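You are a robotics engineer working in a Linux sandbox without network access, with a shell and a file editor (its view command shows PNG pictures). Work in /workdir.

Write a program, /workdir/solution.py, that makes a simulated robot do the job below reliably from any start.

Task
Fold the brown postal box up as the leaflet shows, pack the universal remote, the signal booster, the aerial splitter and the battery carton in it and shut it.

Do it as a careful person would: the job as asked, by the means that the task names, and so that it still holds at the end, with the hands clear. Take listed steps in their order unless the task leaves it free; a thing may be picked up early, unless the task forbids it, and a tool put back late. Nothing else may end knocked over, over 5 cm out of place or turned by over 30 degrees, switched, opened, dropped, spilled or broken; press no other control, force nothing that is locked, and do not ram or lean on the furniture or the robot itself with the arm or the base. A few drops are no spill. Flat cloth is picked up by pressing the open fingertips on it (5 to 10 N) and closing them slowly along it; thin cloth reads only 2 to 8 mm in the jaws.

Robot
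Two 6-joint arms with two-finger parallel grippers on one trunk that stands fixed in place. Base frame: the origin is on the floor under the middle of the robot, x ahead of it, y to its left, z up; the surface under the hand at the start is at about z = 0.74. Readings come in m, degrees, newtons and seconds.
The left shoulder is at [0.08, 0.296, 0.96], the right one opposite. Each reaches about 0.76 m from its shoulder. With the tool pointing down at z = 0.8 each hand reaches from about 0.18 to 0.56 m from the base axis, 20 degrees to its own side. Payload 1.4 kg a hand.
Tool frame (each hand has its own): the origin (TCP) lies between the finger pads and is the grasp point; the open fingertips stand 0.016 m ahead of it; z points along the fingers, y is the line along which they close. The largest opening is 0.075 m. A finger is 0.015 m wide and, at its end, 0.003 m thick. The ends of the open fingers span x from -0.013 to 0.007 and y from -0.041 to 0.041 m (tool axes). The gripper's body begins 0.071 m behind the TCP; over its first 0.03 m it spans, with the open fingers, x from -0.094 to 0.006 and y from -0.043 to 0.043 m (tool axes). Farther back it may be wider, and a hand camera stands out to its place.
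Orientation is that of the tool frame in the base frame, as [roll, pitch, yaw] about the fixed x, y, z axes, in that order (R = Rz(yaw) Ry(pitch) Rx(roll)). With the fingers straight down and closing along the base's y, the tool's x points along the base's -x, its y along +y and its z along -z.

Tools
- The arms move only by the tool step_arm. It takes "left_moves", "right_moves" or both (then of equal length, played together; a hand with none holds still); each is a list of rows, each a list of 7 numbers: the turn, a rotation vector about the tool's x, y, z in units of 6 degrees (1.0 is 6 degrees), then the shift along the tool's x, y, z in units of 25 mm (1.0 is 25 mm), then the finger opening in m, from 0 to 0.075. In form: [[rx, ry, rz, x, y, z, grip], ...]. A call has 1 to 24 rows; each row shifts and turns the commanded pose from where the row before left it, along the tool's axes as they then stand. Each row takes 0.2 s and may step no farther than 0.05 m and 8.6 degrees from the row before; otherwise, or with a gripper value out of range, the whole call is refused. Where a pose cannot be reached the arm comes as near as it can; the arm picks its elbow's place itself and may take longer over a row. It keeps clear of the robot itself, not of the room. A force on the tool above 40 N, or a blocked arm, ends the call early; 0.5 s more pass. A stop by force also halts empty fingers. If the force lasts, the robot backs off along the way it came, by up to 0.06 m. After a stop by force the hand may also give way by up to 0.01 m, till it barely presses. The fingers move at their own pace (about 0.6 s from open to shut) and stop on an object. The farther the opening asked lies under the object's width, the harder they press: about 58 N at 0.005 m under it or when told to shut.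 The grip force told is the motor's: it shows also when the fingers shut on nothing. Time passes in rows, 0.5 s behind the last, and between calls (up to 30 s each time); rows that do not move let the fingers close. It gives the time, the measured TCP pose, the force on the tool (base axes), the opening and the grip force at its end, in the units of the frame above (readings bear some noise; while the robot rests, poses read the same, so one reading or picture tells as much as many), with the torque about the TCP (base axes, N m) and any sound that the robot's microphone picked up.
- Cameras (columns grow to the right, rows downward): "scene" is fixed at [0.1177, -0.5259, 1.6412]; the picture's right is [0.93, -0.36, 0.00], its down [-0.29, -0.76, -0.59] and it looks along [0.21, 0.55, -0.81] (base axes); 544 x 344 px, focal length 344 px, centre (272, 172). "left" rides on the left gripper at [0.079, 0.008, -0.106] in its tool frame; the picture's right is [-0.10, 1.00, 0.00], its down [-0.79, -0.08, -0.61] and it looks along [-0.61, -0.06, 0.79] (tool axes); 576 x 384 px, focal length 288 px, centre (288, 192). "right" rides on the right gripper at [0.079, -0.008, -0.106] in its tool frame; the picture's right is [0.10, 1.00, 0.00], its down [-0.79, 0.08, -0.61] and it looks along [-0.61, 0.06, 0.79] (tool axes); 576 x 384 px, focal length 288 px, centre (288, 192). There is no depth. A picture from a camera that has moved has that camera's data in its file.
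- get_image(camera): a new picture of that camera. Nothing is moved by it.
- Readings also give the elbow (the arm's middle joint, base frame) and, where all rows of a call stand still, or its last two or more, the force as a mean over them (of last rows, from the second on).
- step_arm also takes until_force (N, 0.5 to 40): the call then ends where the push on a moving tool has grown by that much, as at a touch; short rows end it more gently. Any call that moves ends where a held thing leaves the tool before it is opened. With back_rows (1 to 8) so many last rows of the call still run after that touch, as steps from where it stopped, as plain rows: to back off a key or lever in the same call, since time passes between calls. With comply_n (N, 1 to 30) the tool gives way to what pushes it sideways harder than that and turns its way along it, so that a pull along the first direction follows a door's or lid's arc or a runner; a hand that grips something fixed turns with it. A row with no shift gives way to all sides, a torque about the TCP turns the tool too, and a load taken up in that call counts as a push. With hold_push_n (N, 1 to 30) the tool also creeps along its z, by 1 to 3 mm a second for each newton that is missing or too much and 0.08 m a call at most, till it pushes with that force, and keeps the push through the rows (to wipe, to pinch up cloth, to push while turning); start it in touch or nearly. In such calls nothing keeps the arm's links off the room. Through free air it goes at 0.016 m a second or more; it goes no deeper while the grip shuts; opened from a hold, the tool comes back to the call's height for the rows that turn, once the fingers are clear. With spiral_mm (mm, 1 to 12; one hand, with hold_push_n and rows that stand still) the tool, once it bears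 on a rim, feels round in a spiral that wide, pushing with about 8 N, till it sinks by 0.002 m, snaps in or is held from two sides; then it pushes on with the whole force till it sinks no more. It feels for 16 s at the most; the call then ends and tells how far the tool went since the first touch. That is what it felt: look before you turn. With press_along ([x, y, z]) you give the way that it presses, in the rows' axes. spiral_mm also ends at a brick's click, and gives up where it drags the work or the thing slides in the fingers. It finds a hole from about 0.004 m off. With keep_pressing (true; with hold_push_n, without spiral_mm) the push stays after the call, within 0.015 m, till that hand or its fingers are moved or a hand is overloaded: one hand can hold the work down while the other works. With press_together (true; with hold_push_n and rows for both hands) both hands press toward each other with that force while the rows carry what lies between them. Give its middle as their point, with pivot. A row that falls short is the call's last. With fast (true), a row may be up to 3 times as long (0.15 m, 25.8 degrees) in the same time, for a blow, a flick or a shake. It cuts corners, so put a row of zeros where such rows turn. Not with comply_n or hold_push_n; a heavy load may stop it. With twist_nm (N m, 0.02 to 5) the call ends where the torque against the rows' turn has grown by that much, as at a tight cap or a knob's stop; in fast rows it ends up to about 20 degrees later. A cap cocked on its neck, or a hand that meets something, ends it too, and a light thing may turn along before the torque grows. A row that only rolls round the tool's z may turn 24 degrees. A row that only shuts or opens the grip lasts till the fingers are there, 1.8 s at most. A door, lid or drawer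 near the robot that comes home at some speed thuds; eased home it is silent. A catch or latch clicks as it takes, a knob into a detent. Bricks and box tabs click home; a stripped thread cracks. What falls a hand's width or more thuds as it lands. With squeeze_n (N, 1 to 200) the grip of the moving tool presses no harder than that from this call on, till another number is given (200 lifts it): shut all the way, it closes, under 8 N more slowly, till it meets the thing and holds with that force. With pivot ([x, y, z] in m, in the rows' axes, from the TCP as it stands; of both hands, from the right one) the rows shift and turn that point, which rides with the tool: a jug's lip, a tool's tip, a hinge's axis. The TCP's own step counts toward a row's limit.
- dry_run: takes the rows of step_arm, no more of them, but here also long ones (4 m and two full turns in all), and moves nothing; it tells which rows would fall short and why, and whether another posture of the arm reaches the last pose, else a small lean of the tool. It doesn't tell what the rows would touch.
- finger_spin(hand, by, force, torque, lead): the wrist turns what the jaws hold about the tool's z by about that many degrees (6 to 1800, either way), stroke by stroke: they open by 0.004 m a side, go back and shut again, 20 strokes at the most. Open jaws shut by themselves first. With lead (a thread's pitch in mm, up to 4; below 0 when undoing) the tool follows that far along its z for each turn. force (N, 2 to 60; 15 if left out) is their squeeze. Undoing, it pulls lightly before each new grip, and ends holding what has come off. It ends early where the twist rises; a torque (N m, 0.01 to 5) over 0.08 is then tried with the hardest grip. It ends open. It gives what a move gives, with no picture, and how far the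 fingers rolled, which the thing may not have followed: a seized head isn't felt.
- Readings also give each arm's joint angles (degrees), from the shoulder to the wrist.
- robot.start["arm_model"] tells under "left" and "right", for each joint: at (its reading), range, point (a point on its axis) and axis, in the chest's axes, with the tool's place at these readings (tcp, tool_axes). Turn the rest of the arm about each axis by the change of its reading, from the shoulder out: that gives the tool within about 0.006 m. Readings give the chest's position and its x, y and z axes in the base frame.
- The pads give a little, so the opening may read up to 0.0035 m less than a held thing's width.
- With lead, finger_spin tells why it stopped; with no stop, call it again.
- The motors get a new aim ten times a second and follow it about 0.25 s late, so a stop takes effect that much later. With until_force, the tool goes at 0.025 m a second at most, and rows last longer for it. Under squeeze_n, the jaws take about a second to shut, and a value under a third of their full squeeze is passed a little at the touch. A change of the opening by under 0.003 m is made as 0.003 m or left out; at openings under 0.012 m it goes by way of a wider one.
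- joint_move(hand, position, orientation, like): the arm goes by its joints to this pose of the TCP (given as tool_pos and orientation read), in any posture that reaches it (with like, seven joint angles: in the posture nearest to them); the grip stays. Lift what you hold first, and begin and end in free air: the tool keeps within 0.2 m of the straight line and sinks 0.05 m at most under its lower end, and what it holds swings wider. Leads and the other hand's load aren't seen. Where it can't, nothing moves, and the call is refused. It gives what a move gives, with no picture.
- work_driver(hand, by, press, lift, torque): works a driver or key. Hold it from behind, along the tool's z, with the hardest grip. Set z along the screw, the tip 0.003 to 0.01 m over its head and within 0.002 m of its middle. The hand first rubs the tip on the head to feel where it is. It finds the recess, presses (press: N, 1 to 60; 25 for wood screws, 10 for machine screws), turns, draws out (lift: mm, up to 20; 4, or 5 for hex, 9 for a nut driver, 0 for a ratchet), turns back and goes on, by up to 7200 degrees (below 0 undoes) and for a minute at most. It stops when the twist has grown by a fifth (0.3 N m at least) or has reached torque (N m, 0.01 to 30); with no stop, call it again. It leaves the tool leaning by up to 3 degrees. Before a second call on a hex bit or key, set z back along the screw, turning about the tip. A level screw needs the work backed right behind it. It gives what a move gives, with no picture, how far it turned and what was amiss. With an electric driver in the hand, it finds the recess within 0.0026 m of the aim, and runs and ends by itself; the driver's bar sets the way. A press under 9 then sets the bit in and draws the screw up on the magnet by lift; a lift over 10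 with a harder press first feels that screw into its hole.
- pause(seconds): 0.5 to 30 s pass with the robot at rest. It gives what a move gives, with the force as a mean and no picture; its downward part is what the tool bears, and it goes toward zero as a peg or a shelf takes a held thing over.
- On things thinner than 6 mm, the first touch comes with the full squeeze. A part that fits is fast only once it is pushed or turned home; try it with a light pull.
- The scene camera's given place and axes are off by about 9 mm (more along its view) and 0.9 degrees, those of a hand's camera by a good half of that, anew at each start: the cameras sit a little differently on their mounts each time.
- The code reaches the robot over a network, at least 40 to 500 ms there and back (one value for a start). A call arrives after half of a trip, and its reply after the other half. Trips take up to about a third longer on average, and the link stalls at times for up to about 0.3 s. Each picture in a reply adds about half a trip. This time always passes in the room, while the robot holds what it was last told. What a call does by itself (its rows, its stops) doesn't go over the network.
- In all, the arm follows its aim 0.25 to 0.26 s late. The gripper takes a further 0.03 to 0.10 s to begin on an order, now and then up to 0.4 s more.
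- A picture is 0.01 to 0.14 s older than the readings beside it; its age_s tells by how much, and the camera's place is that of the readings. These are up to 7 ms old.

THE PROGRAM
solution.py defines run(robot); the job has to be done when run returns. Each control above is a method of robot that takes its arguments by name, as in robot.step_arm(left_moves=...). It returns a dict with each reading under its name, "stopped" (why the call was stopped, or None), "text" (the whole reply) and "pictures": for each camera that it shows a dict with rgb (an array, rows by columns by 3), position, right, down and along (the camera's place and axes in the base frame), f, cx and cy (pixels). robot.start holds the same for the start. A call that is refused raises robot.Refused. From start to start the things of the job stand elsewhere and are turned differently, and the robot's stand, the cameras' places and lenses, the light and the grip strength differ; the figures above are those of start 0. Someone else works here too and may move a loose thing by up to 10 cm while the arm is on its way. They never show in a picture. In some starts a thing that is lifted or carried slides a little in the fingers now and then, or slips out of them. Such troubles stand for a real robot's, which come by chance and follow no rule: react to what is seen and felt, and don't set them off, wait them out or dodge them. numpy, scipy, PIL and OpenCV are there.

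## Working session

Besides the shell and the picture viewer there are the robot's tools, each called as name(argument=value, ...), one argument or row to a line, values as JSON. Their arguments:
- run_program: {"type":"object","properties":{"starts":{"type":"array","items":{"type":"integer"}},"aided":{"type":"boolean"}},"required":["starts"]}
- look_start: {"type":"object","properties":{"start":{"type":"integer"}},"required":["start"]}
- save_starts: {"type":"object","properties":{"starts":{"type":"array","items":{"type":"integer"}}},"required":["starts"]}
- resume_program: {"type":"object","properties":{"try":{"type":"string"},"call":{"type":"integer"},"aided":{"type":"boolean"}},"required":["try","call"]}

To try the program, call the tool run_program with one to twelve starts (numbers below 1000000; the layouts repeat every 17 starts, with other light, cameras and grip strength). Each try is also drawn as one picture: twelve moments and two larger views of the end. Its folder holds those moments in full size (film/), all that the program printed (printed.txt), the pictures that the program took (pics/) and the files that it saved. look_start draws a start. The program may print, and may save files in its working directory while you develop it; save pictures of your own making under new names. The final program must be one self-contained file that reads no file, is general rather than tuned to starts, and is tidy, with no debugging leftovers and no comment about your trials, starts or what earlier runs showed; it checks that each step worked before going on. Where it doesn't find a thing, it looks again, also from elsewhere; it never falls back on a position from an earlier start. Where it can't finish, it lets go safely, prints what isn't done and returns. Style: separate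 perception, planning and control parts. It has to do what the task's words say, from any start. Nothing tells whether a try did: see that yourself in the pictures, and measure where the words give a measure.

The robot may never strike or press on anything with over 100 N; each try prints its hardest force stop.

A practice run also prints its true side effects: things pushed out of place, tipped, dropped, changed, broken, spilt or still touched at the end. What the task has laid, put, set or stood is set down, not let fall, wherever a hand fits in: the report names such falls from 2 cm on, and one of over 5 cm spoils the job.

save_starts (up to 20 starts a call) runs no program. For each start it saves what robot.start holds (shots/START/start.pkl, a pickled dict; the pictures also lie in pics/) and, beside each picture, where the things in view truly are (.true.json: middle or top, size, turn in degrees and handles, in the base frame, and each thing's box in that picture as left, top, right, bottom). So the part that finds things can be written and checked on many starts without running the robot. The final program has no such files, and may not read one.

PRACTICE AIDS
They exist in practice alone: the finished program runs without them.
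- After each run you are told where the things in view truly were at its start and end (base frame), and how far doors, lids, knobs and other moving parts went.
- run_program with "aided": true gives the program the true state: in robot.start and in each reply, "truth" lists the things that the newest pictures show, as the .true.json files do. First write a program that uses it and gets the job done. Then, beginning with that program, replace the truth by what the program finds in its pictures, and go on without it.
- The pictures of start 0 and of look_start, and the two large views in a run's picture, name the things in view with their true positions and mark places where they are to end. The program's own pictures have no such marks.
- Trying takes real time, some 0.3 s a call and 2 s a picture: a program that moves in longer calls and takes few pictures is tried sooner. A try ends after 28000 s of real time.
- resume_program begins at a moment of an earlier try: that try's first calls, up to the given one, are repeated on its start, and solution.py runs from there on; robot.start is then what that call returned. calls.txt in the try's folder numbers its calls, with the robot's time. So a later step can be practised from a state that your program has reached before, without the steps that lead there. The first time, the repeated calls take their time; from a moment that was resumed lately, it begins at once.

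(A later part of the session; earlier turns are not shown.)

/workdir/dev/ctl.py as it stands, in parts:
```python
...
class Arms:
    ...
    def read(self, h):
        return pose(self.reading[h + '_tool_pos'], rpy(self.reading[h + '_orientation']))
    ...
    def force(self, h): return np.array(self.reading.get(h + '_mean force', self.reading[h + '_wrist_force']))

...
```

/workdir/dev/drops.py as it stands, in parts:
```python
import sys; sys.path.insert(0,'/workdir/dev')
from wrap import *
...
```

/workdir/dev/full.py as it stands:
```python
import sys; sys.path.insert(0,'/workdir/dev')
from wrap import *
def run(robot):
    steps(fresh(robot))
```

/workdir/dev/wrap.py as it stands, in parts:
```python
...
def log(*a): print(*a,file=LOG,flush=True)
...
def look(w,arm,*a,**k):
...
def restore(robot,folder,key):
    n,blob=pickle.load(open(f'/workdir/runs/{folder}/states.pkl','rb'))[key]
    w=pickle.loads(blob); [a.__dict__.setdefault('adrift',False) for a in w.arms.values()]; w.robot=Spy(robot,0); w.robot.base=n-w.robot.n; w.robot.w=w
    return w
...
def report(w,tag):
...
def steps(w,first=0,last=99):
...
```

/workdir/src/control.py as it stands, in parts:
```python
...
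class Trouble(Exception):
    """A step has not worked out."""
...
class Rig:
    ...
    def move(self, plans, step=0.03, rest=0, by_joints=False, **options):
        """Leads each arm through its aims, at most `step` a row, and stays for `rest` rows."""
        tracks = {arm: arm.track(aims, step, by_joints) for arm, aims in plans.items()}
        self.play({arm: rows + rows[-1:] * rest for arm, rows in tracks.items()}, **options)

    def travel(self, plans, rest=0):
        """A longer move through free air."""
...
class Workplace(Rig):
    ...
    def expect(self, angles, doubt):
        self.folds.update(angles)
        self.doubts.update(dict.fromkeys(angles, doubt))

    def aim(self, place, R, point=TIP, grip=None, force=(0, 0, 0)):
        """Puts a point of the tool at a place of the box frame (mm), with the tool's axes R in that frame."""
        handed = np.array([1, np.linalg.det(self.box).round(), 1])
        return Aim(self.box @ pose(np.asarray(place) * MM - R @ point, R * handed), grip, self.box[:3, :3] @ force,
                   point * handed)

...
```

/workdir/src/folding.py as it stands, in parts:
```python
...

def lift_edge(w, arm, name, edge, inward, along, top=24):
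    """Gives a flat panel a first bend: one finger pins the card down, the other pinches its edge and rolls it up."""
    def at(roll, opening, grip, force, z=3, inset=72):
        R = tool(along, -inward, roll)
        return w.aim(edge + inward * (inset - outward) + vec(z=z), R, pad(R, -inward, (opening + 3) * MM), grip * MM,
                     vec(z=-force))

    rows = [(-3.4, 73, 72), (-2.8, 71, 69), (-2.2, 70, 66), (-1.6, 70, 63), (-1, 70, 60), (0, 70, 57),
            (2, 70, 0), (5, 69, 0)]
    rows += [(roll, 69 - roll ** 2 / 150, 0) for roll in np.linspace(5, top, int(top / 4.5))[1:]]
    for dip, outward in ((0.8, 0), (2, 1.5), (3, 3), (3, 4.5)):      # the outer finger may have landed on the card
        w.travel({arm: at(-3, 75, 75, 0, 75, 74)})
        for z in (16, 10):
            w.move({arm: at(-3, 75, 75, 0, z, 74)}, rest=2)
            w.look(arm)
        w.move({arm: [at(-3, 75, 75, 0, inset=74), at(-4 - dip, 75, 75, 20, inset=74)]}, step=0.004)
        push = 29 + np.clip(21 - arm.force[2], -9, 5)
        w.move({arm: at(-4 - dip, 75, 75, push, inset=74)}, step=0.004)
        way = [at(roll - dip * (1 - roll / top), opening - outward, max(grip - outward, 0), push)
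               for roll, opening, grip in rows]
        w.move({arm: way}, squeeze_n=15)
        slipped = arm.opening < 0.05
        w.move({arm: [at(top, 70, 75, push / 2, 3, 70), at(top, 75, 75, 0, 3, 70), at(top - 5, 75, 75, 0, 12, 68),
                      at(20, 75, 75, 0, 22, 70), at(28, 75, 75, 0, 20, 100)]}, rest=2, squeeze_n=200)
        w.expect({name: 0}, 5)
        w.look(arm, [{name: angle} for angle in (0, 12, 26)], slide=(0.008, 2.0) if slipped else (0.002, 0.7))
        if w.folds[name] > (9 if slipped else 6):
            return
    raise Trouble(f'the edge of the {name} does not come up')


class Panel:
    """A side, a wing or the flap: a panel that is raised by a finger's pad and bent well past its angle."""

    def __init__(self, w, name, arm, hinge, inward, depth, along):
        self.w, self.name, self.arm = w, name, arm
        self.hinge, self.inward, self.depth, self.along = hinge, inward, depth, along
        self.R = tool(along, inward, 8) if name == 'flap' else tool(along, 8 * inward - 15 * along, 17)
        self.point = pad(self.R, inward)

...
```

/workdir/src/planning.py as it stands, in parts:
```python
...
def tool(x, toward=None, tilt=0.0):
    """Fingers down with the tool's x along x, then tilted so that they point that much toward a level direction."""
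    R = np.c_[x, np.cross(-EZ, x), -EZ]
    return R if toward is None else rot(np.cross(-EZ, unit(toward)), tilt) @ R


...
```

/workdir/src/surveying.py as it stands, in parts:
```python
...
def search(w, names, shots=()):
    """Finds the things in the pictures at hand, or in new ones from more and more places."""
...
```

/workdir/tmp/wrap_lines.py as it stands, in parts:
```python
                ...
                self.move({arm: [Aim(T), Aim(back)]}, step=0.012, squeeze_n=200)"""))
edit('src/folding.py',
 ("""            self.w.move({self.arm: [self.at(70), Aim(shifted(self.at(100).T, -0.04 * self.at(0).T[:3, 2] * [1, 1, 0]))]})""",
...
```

```bash
cd /workdir && python - <<'E'
import re
p='src/folding.py'; s=open(p).read()
a=s.index('def lift_edge('); b=s.index('class Panel:')
new='''def lift_edge(w, arm, name, edge, inward, along, top=24):
    """Gives a flat panel a first bend: one finger pins the card down, the other pinches its edge and rolls it up."""
    def at(roll, opening, grip, force, z=3, inset=72):
        R = tool(along, -inward, roll)
        return w.aim(edge + inward * (inset - outward) + vec(z=z), R, pad(R, -inward, (opening + 3) * MM), grip * MM,
                     vec(z=-force))

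    pinching = ((-3.4, 73, 72), (-2.8, 71, 69), (-2.2, 70, 66), (-1.6, 70, 63), (-1, 70, 60), (0, 70, 57), (2, 70, 0),
                (5, 69, 0))
    for dip, outward in ((0.8, 0), (2, 0), (0.8, 2.5), (0, 2.5)):      # the outer finger must land beside the edge
        w.travel({arm: at(-3, 75, 75, 0, 75, 74)})
        for z in (16, 10):
            w.move({arm: at(-3, 75, 75, 0, z, 74)}, rest=2)
            w.look(arm)
        w.move({arm: [at(-3, 75, 75, 0, inset=74), at(-4 - dip, 75, 75, 20, inset=74)]}, step=0.004)
        push = 29 + np.clip(21 - arm.force[2], -9, 5)
        w.move({arm: at(-4 - dip, 75, 75, push, inset=74)}, step=0.004)
        w.move({arm: [at(roll - dip, opening, grip, push) for roll, opening, grip in pinching]}, squeeze_n=15)
        span = np.clip(arm.opening / MM, 55, 69)
        w.move({arm: [at(roll, span - roll ** 2 / 150, 0, push, inset=72 - (69 - span) / 2)
                      for roll in np.linspace(7, top, int(top / 4))]})
        slipped = arm.opening < 0.05
        w.move({arm: [at(top, 70, 75, push / 2, 3, 70), at(top, 75, 75, 0, 3, 70), at(top - 5, 75, 75, 0, 12, 68),
                      at(20, 75, 75, 0, 22, 70), at(28, 75, 75, 0, 20, 100)]}, rest=2, squeeze_n=200)
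        w.expect({name: 0}, 5)
        w.look(arm, [{name: angle} for angle in (0, 12, 26)], slide=(0.008, 2.0) if slipped else (0.002, 0.7))
        if w.folds[name] > (9 if slipped else 6):
            return
    raise Trouble(f'the edge of the {name} does not come up')


'''
open(p,'w').write(s[:a]+new+s[b:])
E
cat > tmp/lf.py <<'E'
"""Lists the edge lifts of runs (split version: five calls between the looks)."""
import re,sys,glob
rows={}
for run in sys.argv[1:]:
  for f in sorted(glob.glob(f'/workdir/runs/{run}*/log.txt')):
    L=open(f,errors='ignore').read().split('\n'); step=1
    for i,l in enumerate(L):
        m=re.match(r'== .*? t\d+ (\d+)',l)
        if m: step=int(m[1])+1
        if 'LOOK' in l and i+6<len(L) and all('lift_edge' in L[i+j] for j in range(1,6)) and 'LOOK' in L[i+6]:
            P=[re.search(r'p\[(.*?)\] F\[(.*?)\] o(\S+)( G\d+)?',L[i+j]) for j in (2,3,4)]
            k={1:'side-',2:'side+',8:'inner',9:'wing+',10:'wing-',11:'flap'}.get(step,'x'); T=L[i+6].split('| off')[0]
            a=re.search(re.escape(k)+r'=(\d+)',T); ang=int(a[1]) if a else 0
            if k=='inner': a=re.search(r'rim=(\d+)',T); ang+=int(a[1]) if a else 0
            rows.setdefault(k,[]).append((ang,f"{f.split('/')[-2][9:]}:a{ang} F{'/'.join(p[2].split()[2][:-1] for p in P)} o{float(P[1][3]):.0f}>{float(P[2][3]):.0f}{P[2][4] or ''}"))
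for k,R in rows.items(): print(k,len(R),' | '.join(r[1] for r in sorted(R)))
E
cat > solution.py <<'E'
import sys; sys.path.insert(0,'/workdir/dev')
from wrap import *
def run(robot):
    w=restore(robot,'085_start79',9); W[0]=w; job.ATTEMPTS=2
    report(w,'8 x'); steps(w,9,11)
E
```

```text
(no output)
```

resume_program(
  try="085_start79",
  call=244,
  aided=true,
)

```text
start 79: the program ran to its end; ended at 535 s after 80 calls; force stops 0; side effects: none; picture: runs/103_start79/film.png
truly, at the start (base frame, m): brown postal box middle [0.387, -0.045, 0.741], turned 169.0 degrees; universal remote middle [0.417, 0.315, 0.749], turned 64.0 degrees; brown postal box inside top [0.387, -0.047, 0.743], turned 169.0 degrees; signal booster middle [0.233, -0.449, 0.751], turned -36.0 degrees; aerial splitter middle [0.513, -0.398, 0.748], turned 40.0 degrees; battery carton middle [0.239, 0.331, 0.748], turned 75.0 degrees; brown postal box right front ear middle [0.284, 0.084, 0.741], turned to -0.0 degrees (shut 90.0, open 0.0); brown postal box right side middle [0.263, -0.022, 0.741], turned to 0.0 degrees (shut 90.0, open 0.0); brown postal box front wall middle [0.407, 0.059, 0.741], turned to -0.0 degrees (shut 90.0, open 0.0); brown postal box wall top middle [0.412, 0.086, 0.741], turned to -0.0 degrees (shut 90.0, open 0.0); brown postal box inner wall middle [0.418, 0.113, 0.741], turned to -0.0 degrees (shut 90.0, open 0.0); brown postal box right back ear middle [0.244, -0.126, 0.741], turned to 0.0 degrees (shut 90.0, open 0.0); brown postal box back wall middle [0.367, -0.15, 0.741], turned to -0.0 degrees (shut 90.0, open 0.0); brown postal box right lid wing middle [0.234, -0.23, 0.741], turned to 0.0 degrees (shut 90.0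, open 0.0); brown postal box lid middle [0.348, -0.249, 0.741], turned to 0.0 degrees (shut 90.0, open 0.0); brown postal box left back ear middle [0.491, -0.173, 0.741], turned to 0.0 degrees (shut 90.0, open 0.0)
truly, at the end (base frame, m): brown postal box middle [0.415, 0.015, 0.742], turned 180.0 degrees; universal remote middle [0.417, 0.315, 0.749], turned 64.0 degrees; brown postal box inside top [0.415, 0.013, 0.743], turned 180.0 degrees; aerial splitter middle [0.513, -0.398, 0.748], turned 40.0 degrees; battery carton middle [0.239, 0.331, 0.748], turned 75.0 degrees; brown postal box back wall middle [0.415, -0.091, 0.742], turned to -0.0 degrees (shut 90.0, open 0.0); brown postal box right back ear middle [0.341, -0.065, 0.766], turned to 86.5 degrees (shut 90.0, open 0.0); brown postal box lid flap middle [0.414, -0.278, 0.76], turned to 63.6 degrees (shut 90.0, open 0.0); brown postal box lid middle [0.415, -0.192, 0.741], turned to 0.0 degrees (shut 90.0, open 0.0); brown postal box right lid wing middle [0.319, -0.195, 0.76], turned to 94.4 degrees (shut 90.0, open 0.0); brown postal box left back ear middle [0.49, -0.064, 0.766], turned to 88.4 degrees (shut 90.0, open 0.0); brown postal box left lid wing middle [0.509, -0.196, 0.76], turned to 97.4 degrees (shut 90.0, open 0.0); brown postal box right side middle [0.314, 0.015, 0.766], turned to 89.2 degrees (shut 90.0, open 0.0); brown postal box left side middle [0.517, 0.014, 0.766], turned to 89.2 degrees (shut 90.0, open 0.0); brown postal box wall top middle [0.416, 0.093, 0.791], turned to 90.3 degrees (shut 90.0, open 0.0); brown postal box inner wall middle [0.416, 0.09, 0.766], turned to 88.8 degrees (shut 90.0, open 0.0)
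truly, parts that move: brown postal box right front ear turns from 90 (shut) to 0 (open) degrees: -0 at the start, -0 to -0 on the way, -0 at the end; brown postal box right side turns from 90 (shut) to 0 (open) degrees: 0 at the start, 0 to 89.2 on the way, 89.2 at the end; brown postal box front wall turns from 90 (shut) to 0 (open) degrees: -0 at the start, -0 to 89.4 on the way, 89.4 at the end; brown postal box wall top turns from 90 (shut) to 0 (open) degrees: -0 at the start, -0 to 90.4 on the way, 90.3 at the end; brown postal box inner wall turns from 90 (shut) to 0 (open) degrees: -0 at the start, -0 to 88.8 on the way, 88.8 at the end; brown postal box right back ear turns from 90 (shut) to 0 (open) degrees: 0 at the start, 0 to 86.5 on the way, 86.5 at the end; brown postal box back wall turns from 90 (shut) to 0 (open) degrees: -0 at the start, -0.1 to -0 on the way, -0 at the end; brown postal box right lid wing turns from 90 (shut) to 0 (open) degrees: 0 at the start, 0 to 168.3 on the way, 94.4 at the end
OK 11 [] bear+=86 bear-=88 side+=89 rim=90 inner=89 side-=89 front=89 flap=64 wing+=94 wing-=97
```

```bash
cd /workdir && python tmp/lf.py 103
```

```text
wing+ 1 79:a17 F29/22/21 o65>59 G8
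wing- 1 79:a16 F31/28/26 o63>58 G10
flap 1 79:a17 F30/23/22 o66>60 G8
```

```bash
cd /workdir && cp dev/full.py solution.py
```

```text
(no output)
```

run_program(
  starts=[204,202,206,75,77,74,68,70],
  aided=true,
)

```text
start 204: the program ran to its end; ended at 917 s after 511 calls; force stops 1, the hardest at 40 N; side effects: none; picture: runs/104_start204/film.png
truly, at the start (base frame, m): brown postal box middle [0.321, 0.082, 0.741], turned -177.0 degrees; universal remote middle [0.434, 0.46, 0.749], turned -163.0 degrees; brown postal box inside top [0.321, 0.081, 0.743], turned -177.0 degrees; signal booster middle [0.614, -0.173, 0.751], turned -76.0 degrees; aerial splitter middle [0.363, -0.322, 0.748], turned 140.0 degrees; battery carton middle [0.243, 0.437, 0.748], turned -157.0 degrees; brown postal box inner wall middle [0.312, 0.244, 0.741], turned to -0.0 degrees (shut 90.0, open 0.0); brown postal box wall top middle [0.313, 0.216, 0.741], turned to -0.0 degrees (shut 90.0, open 0.0); brown postal box front wall middle [0.315, 0.189, 0.741], turned to -0.0 degrees (shut 90.0, open 0.0); brown postal box left front ear middle [0.441, 0.197, 0.741], turned to -0.0 degrees (shut 90.0, open 0.0); brown postal box lid flap middle [0.337, -0.221, 0.741], turned to 0.0 degrees (shut 90.0, open 0.0); brown postal box left side middle [0.447, 0.089, 0.741], turned to 0.0 degrees (shut 90.0, open 0.0); brown postal box right lid wing middle [0.217, -0.134, 0.741], turned to 0.0 degrees (shut 90.0, open 0.0); brown postal box lid middle [0.332, -0.125, 0.741], turned to 0.0 degrees (shut 90.0, open 0.0); brown postal box back wall middle [0.327, -0.024, 0.741], turned to -0.0 degrees (shut 90.0, open 0.0); brown postal box left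 lid wing middle [0.448, -0.121, 0.741], turned to 0.0 degrees (shut 90.0, open 0.0)
truly, at the end (base frame, m): brown postal box middle [0.392, 0.038, 0.741], turned -179.0 degrees; universal remote middle [0.392, 0.071, 0.752], turned 91.0 degrees; brown postal box wall top middle [0.39, 0.117, 0.79], turned to 91.2 degrees (shut 90.0, open 0.0); brown postal box front wall middle [0.39, 0.12, 0.766], turned to 89.4 degrees (shut 90.0, open 0.0); brown postal box inner wall middle [0.39, 0.113, 0.766], turned to 87.9 degrees (shut 90.0, open 0.0); brown postal box lid flap middle [0.39, 0.109, 0.768], turned to 86.5 degrees (shut 90.0, open 0.0); brown postal box right side middle [0.29, 0.036, 0.766], turned to 89.5 degrees (shut 90.0, open 0.0); brown postal box lid middle [0.392, 0.031, 0.79], turned to 93.2 degrees (shut 90.0, open 0.0); brown postal box back wall middle [0.394, -0.044, 0.766], turned to 87.5 degrees (shut 90.0, open 0.0); brown postal box left side middle [0.494, 0.041, 0.766], turned to 89.4 degrees (shut 90.0, open 0.0)
truly, parts that move: brown postal box inner wall turns from 90 (shut) to 0 (open) degrees: -0 at the start, -0.6 to 109.7 on the way, 87.9 at the end; brown postal box wall top turns from 90 (shut) to 0 (open) degrees: -0 at the start, -0 to 98.1 on the way, 91.2 at the end; brown postal box front wall turns from 90 (shut) to 0 (open) degrees: -0 at the start, -0 to 90.6 on the way, 89.4 at the end; brown postal box left front ear turns from 90 (shut) to 0 (open) degrees: -0 at the start, -46.3 to 164 on the way, 89.6 at the end; brown postal box lid flap turns from 90 (shut) to 0 (open) degrees: 0 at the start, 0 to 121.6 on the way, 86.5 at the end; brown postal box left side turns from 90 (shut) to 0 (open) degrees: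 0 at the start, 0 to 151.2 on the way, 89.4 at the end; brown postal box right lid wing turns from 90 (shut) to 0 (open) degrees: 0 at the start, 0 to 171 on the way, 90.7 at the end; brown postal box lid turns from 90 (shut) to 0 (open) degrees: 0 at the start, -0.1 to 93.2 on the way, 93.2 at the end
OK 16 ['[81] raising the far side: stopped in row 6 (left hand): the force on the tool passed its limit'] inner=88 flap=86 rim=91 front=89 fear-=90 lid=93 wing+=91 wing-=96 side-=89 back=88 fear+=90 side+=90 bear+=90 bear-=89

start 202: the program ran to its end; ended at 874 s after 481 calls; force stops 0; side effects: none; picture: runs/104_start202/film.png
truly, at the start (base frame, m): brown postal box middle [0.413, 0.113, 0.741], turned 155.0 degrees; universal remote middle [0.285, 0.493, 0.749], turned -180.0 degrees; brown postal box inside top [0.412, 0.111, 0.743], turned 155.0 degrees; signal booster middle [0.303, -0.401, 0.751], turned 35.0 degrees; aerial splitter middle [0.413, -0.323, 0.748], turned -12.0 degrees; battery carton middle [0.234, 0.238, 0.748], turned 162.0 degrees; brown postal box right front ear middle [0.343, 0.263, 0.741], turned to -0.0 degrees (shut 90.0, open 0.0); brown postal box front wall middle [0.457, 0.209, 0.741], turned to -0.0 degrees (shut 90.0, open 0.0); brown postal box wall top middle [0.469, 0.235, 0.741], turned to -0.0 degrees (shut 90.0, open 0.0); brown postal box right side middle [0.298, 0.165, 0.741], turned to 0.0 degrees (shut 90.0, open 0.0); brown postal box inner wall middle [0.48, 0.259, 0.741], turned to -0.0 degrees (shut 90.0, open 0.0); brown postal box right back ear middle [0.255, 0.069, 0.741], turned to 0.0 degrees (shut 90.0, open 0.0); brown postal box left front ear middle [0.572,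 0.158, 0.741], turned to -0.0 degrees (shut 90.0, open 0.0); brown postal box back wall middle [0.369, 0.016, 0.741], turned to -0.0 degrees (shut 90.0, open 0.0); brown postal box left side middle [0.528, 0.06, 0.741], turned to 0.0 degrees (shut 90.0, open 0.0); brown postal box left back ear middle [0.484, -0.036, 0.741], turned to 0.0 degrees (shut 90.0, open 0.0)
truly, at the end (base frame, m): brown postal box middle [0.405, 0.026, 0.741], turned 177.0 degrees; universal remote middle [0.408, 0.057, 0.752], turned 87.0 degrees; brown postal box wall top middle [0.409, 0.105, 0.79], turned to 90.8 degrees (shut 90.0, open 0.0); brown postal box front wall middle [0.409, 0.108, 0.766], turned to 89.4 degrees (shut 90.0, open 0.0); brown postal box lid flap middle [0.408, 0.097, 0.774], turned to 88.1 degrees (shut 90.0, open 0.0); brown postal box right side middle [0.304, 0.031, 0.766], turned to 89.6 degrees (shut 90.0, open 0.0); brown postal box back wall middle [0.401, -0.056, 0.766], turned to 87.3 degrees (shut 90.0, open 0.0); brown postal box lid middle [0.405, 0.019, 0.792], turned to 91.3 degrees (shut 90.0, open 0.0); brown postal box left side middle [0.507, 0.022, 0.766], turned to 89.4 degrees (shut 90.0, open 0.0)
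truly, parts that move: brown postal box right front ear turns from 90 (shut) to 0 (open) degrees: -0 at the start, -68.3 to 157.5 on the way, 89.6 at the end; brown postal box front wall turns from 90 (shut) to 0 (open) degrees: -0 at the start, -0.1 to 90.5 on the way, 89.4 at the end; brown postal box wall top turns from 90 (shut) to 0 (open) degrees: -0 at the start, -0 to 98 on the way, 90.8 at the end; brown postal box right side turns from 90 (shut) to 0 (open) degrees: 0 at the start, 0 to 157.8 on the way, 89.6 at the end; brown postal box inner wall turns from 90 (shut) to 0 (open) degrees: -0 at the start, -0 to 110 on the way, 88.4 at the end; brown postal box right back ear turns from 90 (shut) to 0 (open) degrees: 0 at the start, -68.2 to 161.1 on the way, 90 at the end; brown postal box left front ear turns from 90 (shut) to 0 (open) degrees: -0 at the start, -44.2 to 167.4 on the way, 89.6 at the end; brown postal box back wall turns from 90 (shut) to 0 (open) degrees: -0 at the start, -0.1 to 90.5 on the way, 87.3 at the end
OK 16 [] fear+=90 side+=90 flap=88 rim=91 front=89 inner=88 wing-=96 lid=91 bear+=90 wing+=90 back=87 side-=89 bear-=89 fear-=90

start 206: the program ran to its end; ended at 877 s after 470 calls; force stops 0; side effects: none; picture: runs/104_start206/film.png
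truly, at the start (base frame, m): brown postal box middle [0.494, -0.02, 0.741], turned 163.0 degrees; universal remote middle [0.619, 0.35, 0.749], turned 53.0 degrees; brown postal box inside top [0.493, -0.021, 0.743], turned 163.0 degrees; signal booster middle [0.547, -0.428, 0.751], turned -12.0 degrees; aerial splitter middle [0.775, -0.311, 0.748], turned -102.0 degrees; battery carton middle [0.389, 0.297, 0.748], turned 36.0 degrees; brown postal box right lid wing middle [0.323, -0.188, 0.741], turned to 0.0 degrees (shut 90.0, open 0.0); brown postal box right back ear middle [0.343, -0.085, 0.741], turned to 0.0 degrees (shut 90.0, open 0.0); brown postal box right front ear middle [0.403, 0.119, 0.741], turned to -0.0 degrees (shut 90.0, open 0.0); brown postal box lid middle [0.435, -0.218, 0.741], turned to 0.0 degrees (shut 90.0, open 0.0); brown postal box back wall middle [0.463, -0.122, 0.741], turned to -0.0 degrees (shut 90.0, open 0.0); brown postal box right side middle [0.373, 0.016, 0.741], turned to 0.0 degrees (shut 90.0, open 0.0); brown postal box lid flap middle [0.407, -0.311, 0.741], turned to 0.0 degrees (shut 90.0, open 0.0); brown postal box front wall middle [0.524, 0.082, 0.741], turned to -0.0 degrees (shut 90.0, open 0.0); brown postal box wall top middle [0.532, 0.109, 0.741], turned to -0.0 degrees (shut 90.0, open 0.0); brown postal box inner wall middle [0.54, 0.135, 0.741], turned to -0.0 degrees (shut 90.0, open 0.0)
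truly, at the end (base frame, m): brown postal box middle [0.415, 0.024, 0.741], turned -180.0 degrees; universal remote middle [0.417, 0.054, 0.752], turned 88.0 degrees; brown postal box inside top [0.415, 0.022, 0.743], turned -180.0 degrees; signal booster middle [0.468, -0.005, 0.754], turned 90.0 degrees; aerial splitter middle [0.351, 0.001, 0.751], turned -90.0 degrees; battery carton middle [0.397, -0.005, 0.751], turned 0.0 degrees; brown postal box wall top middle [0.414, 0.102, 0.79], turned to 91.0 degrees (shut 90.0, open 0.0); brown postal box front wall middle [0.414, 0.105, 0.766], turned to 89.4 degrees (shut 90.0, open 0.0); brown postal box inner wall middle [0.414, 0.098, 0.766], turned to 88.2 degrees (shut 90.0, open 0.0); brown postal box lid flap middle [0.414, 0.095, 0.765], turned to 87.5 degrees (shut 90.0, open 0.0); brown postal box back wall middle [0.415, -0.058, 0.766], turned to 89.3 degrees (shut 90.0, open 0.0); brown postal box right side middle [0.313, 0.023, 0.766], turned to 90.4 degrees (shut 90.0, open 0.0); brown postal box lid middle [0.415, 0.018, 0.788], turned to 92.6 degrees (shut 90.0, open 0.0); brown postal box left side middle [0.516, 0.024, 0.766], turned to 89.4 degrees (shut 90.0, open 0.0)
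truly, parts that move: brown postal box right lid wing turns from 90 (shut) to 0 (open) degrees: 0 at the start, 0 to 166.1 on the way, 90.4 at the end; brown postal box right back ear turns from 90 (shut) to 0 (open) degrees: 0 at the start, -70.2 to 168.6 on the way, 89.6 at the end; brown postal box right front ear turns from 90 (shut) to 0 (open) degrees: -0 at the start, -70.2 to 149.2 on the way, 89.6 at the end; brown postal box lid turns from 90 (shut) to 0 (open) degrees: 0 at the start, -0.1 to 92.6 on the way, 92.6 at the end; brown postal box back wall turns from 90 (shut) to 0 (open) degrees: -0 at the start, -0.1 to 90.5 on the way, 89.3 at the end; brown postal box right side turns from 90 (shut) to 0 (open) degrees: 0 at the start, 0 to 158.4 on the way, 90.4 at the end; brown postal box lid flap turns from 90 (shut) to 0 (open) degrees: 0 at the start, 0 to 124.4 on the way, 87.5 at the end; brown postal box front wall turns from 90 (shut) to 0 (open) degrees: -0 at the start, -0.1 to 90.7 on the way, 89.4 at the end
OK 16 [] flap=88 wing+=90 lid=93 fear+=90 bear+=90 back=89 wing-=88 inner=88 side+=90 rim=91 front=89 bear-=90 side-=89 fear-=90

start 75: the program ran to its end; ended at 762 s after 466 calls; force stops 0; side effects: none; picture: runs/104_start75/film.png
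truly, at the start (base frame, m): brown postal box middle [0.467, -0.047, 0.741], turned -179.0 degrees; universal remote middle [0.653, 0.247, 0.749], turned -47.0 degrees; brown postal box inside top [0.467, -0.048, 0.743], turned -179.0 degrees; signal booster middle [0.535, -0.536, 0.751], turned 4.0 degrees; aerial splitter middle [0.481, -0.442, 0.748], turned 26.0 degrees; battery carton middle [0.398, 0.268, 0.748], turned 91.0 degrees; brown postal box right front ear middle [0.339, 0.059, 0.741], turned to -0.0 degrees (shut 90.0, open 0.0); brown postal box right back ear middle [0.342, -0.154, 0.741], turned to 0.0 degrees (shut 90.0, open 0.0); brown postal box right side middle [0.34, -0.048, 0.741], turned to 0.0 degrees (shut 90.0, open 0.0); brown postal box wall top middle [0.465, 0.087, 0.741], turned to -0.0 degrees (shut 90.0, open 0.0); brown postal box front wall middle [0.465, 0.06, 0.741], turned to -0.0 degrees (shut 90.0, open 0.0); brown postal box inner wall middle [0.464, 0.115, 0.741], turned to -0.0 degrees (shut 90.0, open 0.0); brown postal box right lid wing middle [0.354, -0.259, 0.741], turned to 0.0 degrees (shut 90.0, open 0.0); brown postal box back wall middle [0.468, -0.153, 0.741], turned to -0.0 degrees (shut 90.0, open 0.0); brown postal box lid middle [0.47, -0.254, 0.741], turned to 0.0 degrees (shut 90.0, open 0.0); brown postal box left front ear middle [0.591, 0.063, 0.741], turned to -0.0 degrees (shut 90.0, open 0.0)
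truly, at the end (base frame, m): brown postal box middle [0.392, 0.008, 0.741], turned -180.0 degrees; universal remote middle [0.39, 0.041, 0.752], turned -91.0 degrees; brown postal box wall top middle [0.391, 0.087, 0.791], turned to 89.4 degrees (shut 90.0, open 0.0); brown postal box front wall middle [0.391, 0.09, 0.766], turned to 89.4 degrees (shut 90.0, open 0.0); brown postal box inner wall middle [0.391, 0.083, 0.767], turned to 89.8 degrees (shut 90.0, open 0.0); brown postal box lid flap middle [0.391, 0.079, 0.769], turned to 86.6 degrees (shut 90.0, open 0.0); brown postal box back wall middle [0.392, -0.074, 0.766], turned to 87.4 degrees (shut 90.0, open 0.0); brown postal box right side middle [0.29, 0.008, 0.766], turned to 90.4 degrees (shut 90.0, open 0.0); brown postal box lid middle [0.392, 0.001, 0.79], turned to 93.0 degrees (shut 90.0, open 0.0); brown postal box left side middle [0.493, 0.009, 0.766], turned to 90.3 degrees (shut 90.0, open 0.0)
truly, parts that move: brown postal box right front ear turns from 90 (shut) to 0 (open) degrees: -0 at the start, -68.8 to 156.4 on the way, 89.6 at the end; brown postal box right back ear turns from 90 (shut) to 0 (open) degrees: 0 at the start, -68.8 to 164.9 on the way, 89.5 at the end; brown postal box right side turns from 90 (shut) to 0 (open) degrees: 0 at the start, 0 to 158 on the way, 90.4 at the end; brown postal box wall top turns from 90 (shut) to 0 (open) degrees: -0 at the start, -0 to 98.2 on the way, 89.4 at the end; brown postal box front wall turns from 90 (shut) to 0 (open) degrees: -0 at the start, -0.1 to 90.6 on the way, 89.4 at the end; brown postal box inner wall turns from 90 (shut) to 0 (open) degrees: -0 at the start, -0.2 to 109.8 on the way, 89.8 at the end; brown postal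 box right lid wing turns from 90 (shut) to 0 (open) degrees: 0 at the start, 0 to 168.3 on the way, 90.7 at the end; brown postal box back wall turns from 90 (shut) to 0 (open) degrees: -0 at the start, -0.1 to 90.5 on the way, 87.4 at the end
OK 16 [] wing+=91 bear+=90 flap=87 lid=93 back=87 fear+=90 inner=90 side+=90 rim=89 wing-=88 front=89 side-=90 fear-=90 bear-=89

start 77: the program ran to its end; ended at 826 s after 490 calls; force stops 0; side effects: none; picture: runs/104_start77/film.png
truly, at the start (base frame, m): brown postal box middle [0.499, 0.039, 0.741], turned 167.0 degrees; universal remote middle [0.713, 0.33, 0.749], turned 151.0 degrees; brown postal box inside top [0.499, 0.038, 0.743], turned 167.0 degrees; signal booster middle [0.583, -0.364, 0.751], turned 38.0 degrees; aerial splitter middle [0.352, -0.393, 0.748], turned 171.0 degrees; battery carton middle [0.468, 0.328, 0.748], turned -60.0 degrees; brown postal box right lid wing middle [0.337, -0.138, 0.741], turned to 0.0 degrees (shut 90.0, open 0.0); brown postal box lid middle [0.451, -0.162, 0.741], turned to 0.0 degrees (shut 90.0, open 0.0); brown postal box lid flap middle [0.428, -0.256, 0.741], turned to 0.0 degrees (shut 90.0, open 0.0); brown postal box right back ear middle [0.352, -0.034, 0.741], turned to 0.0 degrees (shut 90.0, open 0.0); brown postal box back wall middle [0.474, -0.064, 0.741], turned to -0.0 degrees (shut 90.0, open 0.0); brown postal box left lid wing middle [0.563, -0.192, 0.741], turned to 0.0 degrees (shut 90.0, open 0.0); brown postal box right side middle [0.376, 0.069, 0.741], turned to 0.0 degrees (shut 90.0, open 0.0); brown postal box left back ear middle [0.597, -0.093, 0.741], turned to 0.0 degrees (shut 90.0, open 0.0);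 brown postal box left side middle [0.622, 0.01, 0.741], turned to 0.0 degrees (shut 90.0, open 0.0); brown postal box right front ear middle [0.401, 0.173, 0.741], turned to -0.0 degrees (shut 90.0, open 0.0)
truly, at the end (base frame, m): brown postal box wall top middle [0.377, 0.145, 0.79], turned to 90.8 degrees (shut 90.0, open 0.0); brown postal box front wall middle [0.377, 0.148, 0.766], turned to 89.4 degrees (shut 90.0, open 0.0); brown postal box lid flap middle [0.377, 0.136, 0.769], turned to 86.6 degrees (shut 90.0, open 0.0); brown postal box right side middle [0.277, 0.065, 0.766], turned to 90.2 degrees (shut 90.0, open 0.0); brown postal box right lid wing middle [0.281, 0.061, 0.771], turned to 90.6 degrees (shut 90.0, open 0.0); brown postal box lid middle [0.378, 0.059, 0.79], turned to 93.1 degrees (shut 90.0, open 0.0); brown postal box left side middle [0.48, 0.067, 0.766], turned to 89.8 degrees (shut 90.0, open 0.0); brown postal box back wall middle [0.379, -0.017, 0.766], turned to 87.4 degrees (shut 90.0, open 0.0)
truly, parts that move: brown postal box right lid wing turns from 90 (shut) to 0 (open) degrees: 0 at the start, 0 to 167 on the way, 90.6 at the end; brown postal box lid turns from 90 (shut) to 0 (open) degrees: 0 at the start, 0 to 93.1 on the way, 93.1 at the end; brown postal box lid flap turns from 90 (shut) to 0 (open) degrees: 0 at the start, 0 to 124.5 on the way, 86.6 at the end; brown postal box right back ear turns from 90 (shut) to 0 (open) degrees: 0 at the start, -69.7 to 164.2 on the way, 89.4 at the end; brown postal box back wall turns from 90 (shut) to 0 (open) degrees: -0 at the start, -0.1 to 90.5 on the way, 87.4 at the end; brown postal box left lid wing turns from 90 (shut) to 0 (open) degrees: 0 at the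 start, 0 to 172 on the way, 87.9 at the end; brown postal box right side turns from 90 (shut) to 0 (open) degrees: 0 at the start, 0 to 158.2 on the way, 90.2 at the end; brown postal box left back ear turns from 90 (shut) to 0 (open) degrees: 0 at the start, -71.5 to 167 on the way, 89.4 at the end
OK 16 ['[454] shutting the lid: the lid does not stay shut'] flap=87 wing+=91 fear+=90 lid=93 side+=90 inner=88 rim=91 bear+=89 front=89 wing-=88 back=87 bear-=89 side-=90 fear-=90

start 74: the program ran to its end; ended at 866 s after 481 calls; force stops 0; side effects: none; picture: runs/104_start74/film.png
truly, at the start (base frame, m): brown postal box middle [0.461, 0.094, 0.741], turned 163.0 degrees; universal remote middle [0.282, 0.493, 0.749], turned -175.0 degrees; brown postal box inside top [0.46, 0.092, 0.743], turned 163.0 degrees; signal booster middle [0.4, -0.317, 0.751], turned -91.0 degrees; aerial splitter middle [0.292, -0.272, 0.748], turned -33.0 degrees; battery carton middle [0.551, 0.384, 0.748], turned 138.0 degrees; brown postal box right lid wing middle [0.289, -0.074, 0.741], turned to 0.0 degrees (shut 90.0, open 0.0); brown postal box lid middle [0.401, -0.105, 0.741], turned to 0.0 degrees (shut 90.0, open 0.0); brown postal box right back ear middle [0.309, 0.029, 0.741], turned to 0.0 degrees (shut 90.0, open 0.0); brown postal box back wall middle [0.43, -0.008, 0.741], turned to -0.0 degrees (shut 90.0, open 0.0); brown postal box lid flap middle [0.373, -0.197, 0.741], turned to 0.0 degrees (shut 90.0, open 0.0); brown postal box left lid wing middle [0.511, -0.141, 0.741], turned to 0.0 degrees (shut 90.0, open 0.0); brown postal box right side middle [0.34, 0.13, 0.741], turned to 0.0 degrees (shut 90.0, open 0.0); brown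 postal box left back ear middle [0.551, -0.044, 0.741], turned to 0.0 degrees (shut 90.0, open 0.0); brown postal box left side middle [0.581, 0.057, 0.741], turned to 0.0 degrees (shut 90.0, open 0.0); brown postal box right front ear middle [0.371, 0.233, 0.741], turned to -0.0 degrees (shut 90.0, open 0.0)
truly, at the end (base frame, m): brown postal box middle [0.383, 0.054, 0.741], turned -179.0 degrees; universal remote middle [0.383, 0.086, 0.752], turned 91.0 degrees; brown postal box inside top [0.383, 0.052, 0.743], turned -179.0 degrees; aerial splitter middle [0.323, 0.029, 0.751], turned -90.0 degrees; brown postal box wall top middle [0.382, 0.132, 0.791], turned to 90.4 degrees (shut 90.0, open 0.0); brown postal box front wall middle [0.382, 0.136, 0.766], turned to 89.4 degrees (shut 90.0, open 0.0); brown postal box lid flap middle [0.382, 0.124, 0.769], turned to 87.8 degrees (shut 90.0, open 0.0); brown postal box right side middle [0.281, 0.053, 0.766], turned to 89.7 degrees (shut 90.0, open 0.0); brown postal box right lid wing middle [0.286, 0.049, 0.771], turned to 90.2 degrees (shut 90.0, open 0.0); brown postal box lid middle [0.383, 0.047, 0.79], turned to 92.1 degrees (shut 90.0, open 0.0); brown postal box back wall middle [0.384, -0.029, 0.766], turned to 88.4 degrees (shut 90.0, open 0.0); brown postal box left side middle [0.485, 0.055, 0.766], turned to 89.2 degrees (shut 90.0, open 0.0)
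truly, parts that move: brown postal box right lid wing turns from 90 (shut) to 0 (open) degrees: 0 at the start, 0 to 166 on the way, 90.2 at the end; brown postal box lid turns from 90 (shut) to 0 (open) degrees: 0 at the start, -0.1 to 92.1 on the way, 92.1 at the end; brown postal box right back ear turns from 90 (shut) to 0 (open) degrees: 0 at the start, -68.3 to 161.8 on the way, 89.5 at the end; brown postal box back wall turns from 90 (shut) to 0 (open) degrees: -0 at the start, -0 to 90.5 on the way, 88.4 at the end; brown postal box lid flap turns from 90 (shut) to 0 (open) degrees: 0 at the start, 0 to 122.8 on the way, 87.8 at the end; brown postal box left lid wing turns from 90 (shut) to 0 (open) degrees: 0 at the start, 0 to 172 on the way, 96.3 at the end; brown postal box right side turns from 90 (shut) to 0 (open) degrees: 0 at the start, 0 to 157.8 on the way, 89.7 at the end; brown postal box left back ear turns from 90 (shut) to 0 (open) degrees: 0 at the start, -40.1 to 164.5 on the way, 89.5 at the end
OK 16 [] fear+=90 flap=88 side+=90 inner=89 rim=90 front=89 lid=92 wing+=90 wing-=96 bear+=90 back=88 side-=89 bear-=90 fear-=90

start 68: the program ran to its end; ended at 800 s after 471 calls; force stops 0; side effects: none; picture: runs/104_start68/film.png
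truly, at the start (base frame, m): brown postal box middle [0.321, 0.082, 0.741], turned -177.0 degrees; universal remote middle [0.435, 0.46, 0.749], turned -163.0 degrees; brown postal box inside top [0.321, 0.081, 0.743], turned -177.0 degrees; signal booster middle [0.614, -0.173, 0.751], turned -76.0 degrees; aerial splitter middle [0.363, -0.322, 0.748], turned 140.0 degrees; battery carton middle [0.243, 0.437, 0.748], turned -157.0 degrees; brown postal box back wall middle [0.327, -0.024, 0.741], turned to -0.0 degrees (shut 90.0, open 0.0); brown postal box right back ear middle [0.201, -0.03, 0.741], turned to 0.0 degrees (shut 90.0, open 0.0); brown postal box lid middle [0.332, -0.125, 0.741], turned to 0.0 degrees (shut 90.0, open 0.0); brown postal box right lid wing middle [0.217, -0.134, 0.741], turned to 0.0 degrees (shut 90.0, open 0.0); brown postal box inner wall middle [0.312, 0.244, 0.741], turned to -0.0 degrees (shut 90.0, open 0.0); brown postal box wall top middle [0.314, 0.216, 0.741], turned to -0.0 degrees (shut 90.0, open 0.0); brown postal box right side middle [0.195, 0.075, 0.741], turned to 0.0 degrees (shut 90.0, open 0.0); brown postal box front wall middle [0.315, 0.188, 0.741], turned to -0.0 degrees (shut 90.0, open 0.0); brown postal box left back ear middle [0.452, -0.017, 0.741], turned to 0.0 degrees (shut 90.0, open 0.0); brown postal box right front ear middle [0.189, 0.183, 0.741], turned to -0.0 degrees (shut 90.0, open 0.0)
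truly, at the end (base frame, m): brown postal box middle [0.399, 0.037, 0.741], turned -180.0 degrees; universal remote middle [0.401, 0.069, 0.752], turned 90.0 degrees; brown postal box wall top middle [0.399, 0.116, 0.79], turned to 91.0 degrees (shut 90.0, open 0.0); brown postal box front wall middle [0.399, 0.119, 0.766], turned to 89.4 degrees (shut 90.0, open 0.0); brown postal box inner wall middle [0.399, 0.112, 0.766], turned to 88.2 degrees (shut 90.0, open 0.0); brown postal box lid flap middle [0.399, 0.108, 0.767], turned to 86.4 degrees (shut 90.0, open 0.0); brown postal box right side middle [0.298, 0.037, 0.766], turned to 89.7 degrees (shut 90.0, open 0.0); brown postal box right lid wing middle [0.302, 0.033, 0.77], turned to 90.2 degrees (shut 90.0, open 0.0); brown postal box back wall middle [0.399, -0.045, 0.766], turned to 87.9 degrees (shut 90.0, open 0.0); brown postal box lid middle [0.399, 0.031, 0.789], turned to 93.4 degrees (shut 90.0, open 0.0); brown postal box left side middle [0.501, 0.037, 0.766], turned to 89.4 degrees (shut 90.0, open 0.0)
truly, parts that move: brown postal box back wall turns from 90 (shut) to 0 (open) degrees: -0 at the start, -0.1 to 90.5 on the way, 87.9 at the end; brown postal box right back ear turns from 90 (shut) to 0 (open) degrees: 0 at the start, -64.9 to 161 on the way, 89.5 at the end; brown postal box lid turns from 90 (shut) to 0 (open) degrees: 0 at the start, 0 to 93.4 on the way, 93.4 at the end; brown postal box right lid wing turns from 90 (shut) to 0 (open) degrees: 0 at the start, 0 to 163.7 on the way, 90.2 at the end; brown postal box inner wall turns from 90 (shut) to 0 (open) degrees: -0 at the start, -0 to 110.1 on the way, 88.2 at the end; brown postal box wall top turns from 90 (shut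) to 0 (open) degrees: -0 at the start, -0 to 97.6 on the way, 91 at the end; brown postal box right side turns from 90 (shut) to 0 (open) degrees: 0 at the start, 0 to 156.8 on the way, 89.7 at the end; brown postal box front wall turns from 90 (shut) to 0 (open) degrees: -0 at the start, -0.1 to 90.7 on the way, 89.4 at the end
OK 16 [] inner=88 rim=91 flap=86 front=89 fear+=90 fear-=90 lid=93 wing+=90 wing-=96 side+=90 back=88 side-=89 bear+=90 bear-=89

start 70: the program ran to its end; ended at 875 s after 501 calls; force stops 0; side effects: none; picture: runs/104_start70/film.png
truly, at the start (base frame, m): brown postal box middle [0.494, -0.02, 0.741], turned 163.0 degrees; universal remote middle [0.619, 0.35, 0.749], turned 53.0 degrees; brown postal box inside top [0.493, -0.021, 0.743], turned 163.0 degrees; signal booster middle [0.547, -0.428, 0.751], turned -12.0 degrees; aerial splitter middle [0.775, -0.311, 0.748], turned -102.0 degrees; battery carton middle [0.389, 0.297, 0.748], turned 36.0 degrees; brown postal box right lid wing middle [0.323, -0.188, 0.741], turned to 0.0 degrees (shut 90.0, open 0.0); brown postal box right front ear middle [0.403, 0.119, 0.741], turned to -0.0 degrees (shut 90.0, open 0.0); brown postal box right back ear middle [0.343, -0.085, 0.741], turned to 0.0 degrees (shut 90.0, open 0.0); brown postal box lid middle [0.435, -0.218, 0.741], turned to 0.0 degrees (shut 90.0, open 0.0); brown postal box back wall middle [0.463, -0.122, 0.741], turned to -0.0 degrees (shut 90.0, open 0.0); brown postal box right side middle [0.373, 0.016, 0.741], turned to 0.0 degrees (shut 90.0, open 0.0); brown postal box lid flap middle [0.407, -0.311, 0.741], turned to 0.0 degrees (shut 90.0, open 0.0); brown postal box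 wall top middle [0.532, 0.109, 0.741], turned to -0.0 degrees (shut 90.0, open 0.0); brown postal box inner wall middle [0.54, 0.135, 0.741], turned to -0.0 degrees (shut 90.0, open 0.0); brown postal box front wall middle [0.524, 0.082, 0.741], turned to -0.0 degrees (shut 90.0, open 0.0)
truly, at the end (base frame, m): brown postal box right back ear middle [0.348, -0.073, 0.766], turned to 89.4 degrees (shut 90.0, open 0.0); brown postal box wall top middle [0.419, 0.086, 0.791], turned to 90.2 degrees (shut 90.0, open 0.0); brown postal box front wall middle [0.419, 0.089, 0.766], turned to 89.4 degrees (shut 90.0, open 0.0); brown postal box back wall middle [0.422, -0.075, 0.766], turned to 87.5 degrees (shut 90.0, open 0.0); brown postal box lid flap middle [0.419, 0.078, 0.766], turned to 85.7 degrees (shut 90.0, open 0.0); brown postal box right side middle [0.319, 0.005, 0.766], turned to 89.8 degrees (shut 90.0, open 0.0); brown postal box lid middle [0.421, 0.001, 0.788], turned to 94.0 degrees (shut 90.0, open 0.0); brown postal box left side middle [0.522, 0.01, 0.766], turned to 89.5 degrees (shut 90.0, open 0.0)
truly, parts that move: brown postal box right lid wing turns from 90 (shut) to 0 (open) degrees: 0 at the start, 0 to 166.1 on the way, 90.9 at the end; brown postal box right front ear turns from 90 (shut) to 0 (open) degrees: -0 at the start, -69.3 to 156.7 on the way, 89.6 at the end; brown postal box right back ear turns from 90 (shut) to 0 (open) degrees: 0 at the start, -69.3 to 161.3 on the way, 89.4 at the end; brown postal box lid turns from 90 (shut) to 0 (open) degrees: 0 at the start, -0.6 to 94 on the way, 94 at the end; brown postal box back wall turns from 90 (shut) to 0 (open) degrees: -0 at the start, -0.1 to 90.5 on the way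, 87.5 at the end; brown postal box right side turns from 90 (shut) to 0 (open) degrees: 0 at the start, 0 to 158.2 on the way, 89.8 at the end; brown postal box lid flap turns from 90 (shut) to 0 (open) degrees: 0 at the start, 0 to 119.9 on the way, 85.7 at the end; brown postal box wall top turns from 90 (shut) to 0 (open) degrees: -0 at the start, -0 to 96.4 on the way, 90.2 at the end
OK 16 ['[465] shutting the lid: the lid does not stay shut'] flap=86 wing+=91 lid=94 fear+=90 bear+=89 back=88 wing-=88 inner=89 side+=90 rim=90 front=89 side-=90 bear-=90 fear-=90
```

```bash
cd /workdir && python tmp/lf.py 104
```

```text
side- 8 70:a0 F30/24/20 o31>0 | 77:a11 F28/26/24 o64>46 | 202:a12 F30/27/20 o63>43 | 68:a12 F26/24/21 o67>53 | 74:a12 F31/26/22 o64>60 G9 | 75:a12 F29/27/20 o66>42 | 206:a13 F28/26/22 o66>60 G6 | 70:a13 F29/26/22 o65>58 G7
side+ 8 68:a11 F28/23/22 o62>54 | 202:a12 F27/26/22 o64>51 | 204:a12 F30/23/24 o65>58 | 70:a12 F27/26/27 o69>66 G11 | 74:a12 F28/22/18 o63>38 | 206:a14 F28/26/28 o70>66 G9 | 75:a14 F27/28/29 o71>62 G8 | 77:a17 F28/28/30 o72>66 G8
inner 8 75:a8 F29/24/21 o64>54 G4 | 77:a8 F29/24/21 o65>56 G4 | 204:a9 F29/24/22 o68>60 G5 | 206:a9 F30/26/21 o66>53 | 70:a10 F29/27/14 o67>50 G3 | 74:a10 F27/23/21 o65>54 | 68:a11 F31/25/18 o66>52 | 202:a12 F29/26/24 o66>57 G5
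wing+ 8 204:a14 F29/21/19 o60>53 | 68:a14 F30/22/19 o61>45 | 74:a15 F28/21/9 o62>20 | 202:a16 F28/22/20 o62>54 G7 | 206:a18 F26/25/23 o66>59 G8 | 70:a18 F26/24/23 o68>62 G7 | 75:a18 F25/26/22 o69>57 G4 | 77:a18 F23/26/28 o68>63 G9
wing- 10 206:a0 F28/24/15 o39>4 | 206:a0 F30/23/18 o38>0 | 75:a15 F30/24/21 o65>51 | 206:a16 F30/26/21 o63>56 G6 | 70:a16 F28/25/18 o64>53 G6 | 77:a16 F29/25/22 o64>58 G6 | 202:a17 F29/26/21 o65>57 G7 | 204:a17 F29/26/21 o66>54 | 68:a17 F30/25/18 o65>36 | 74:a17 F29/25/20 o64>57 G7
flap 8 206:a9 F29/25/18 o66>33 | 68:a9 F30/25/19 o66>39 | 75:a16 F30/26/23 o68>52 | 204:a17 F28/26/20 o65>58 G6 | 202:a18 F29/28/24 o67>60 G7 | 70:a18 F29/24/21 o68>61 G6 | 74:a18 F29/23/19 o66>57 G7 | 77:a18 F27/26/24 o69>62 G6
```

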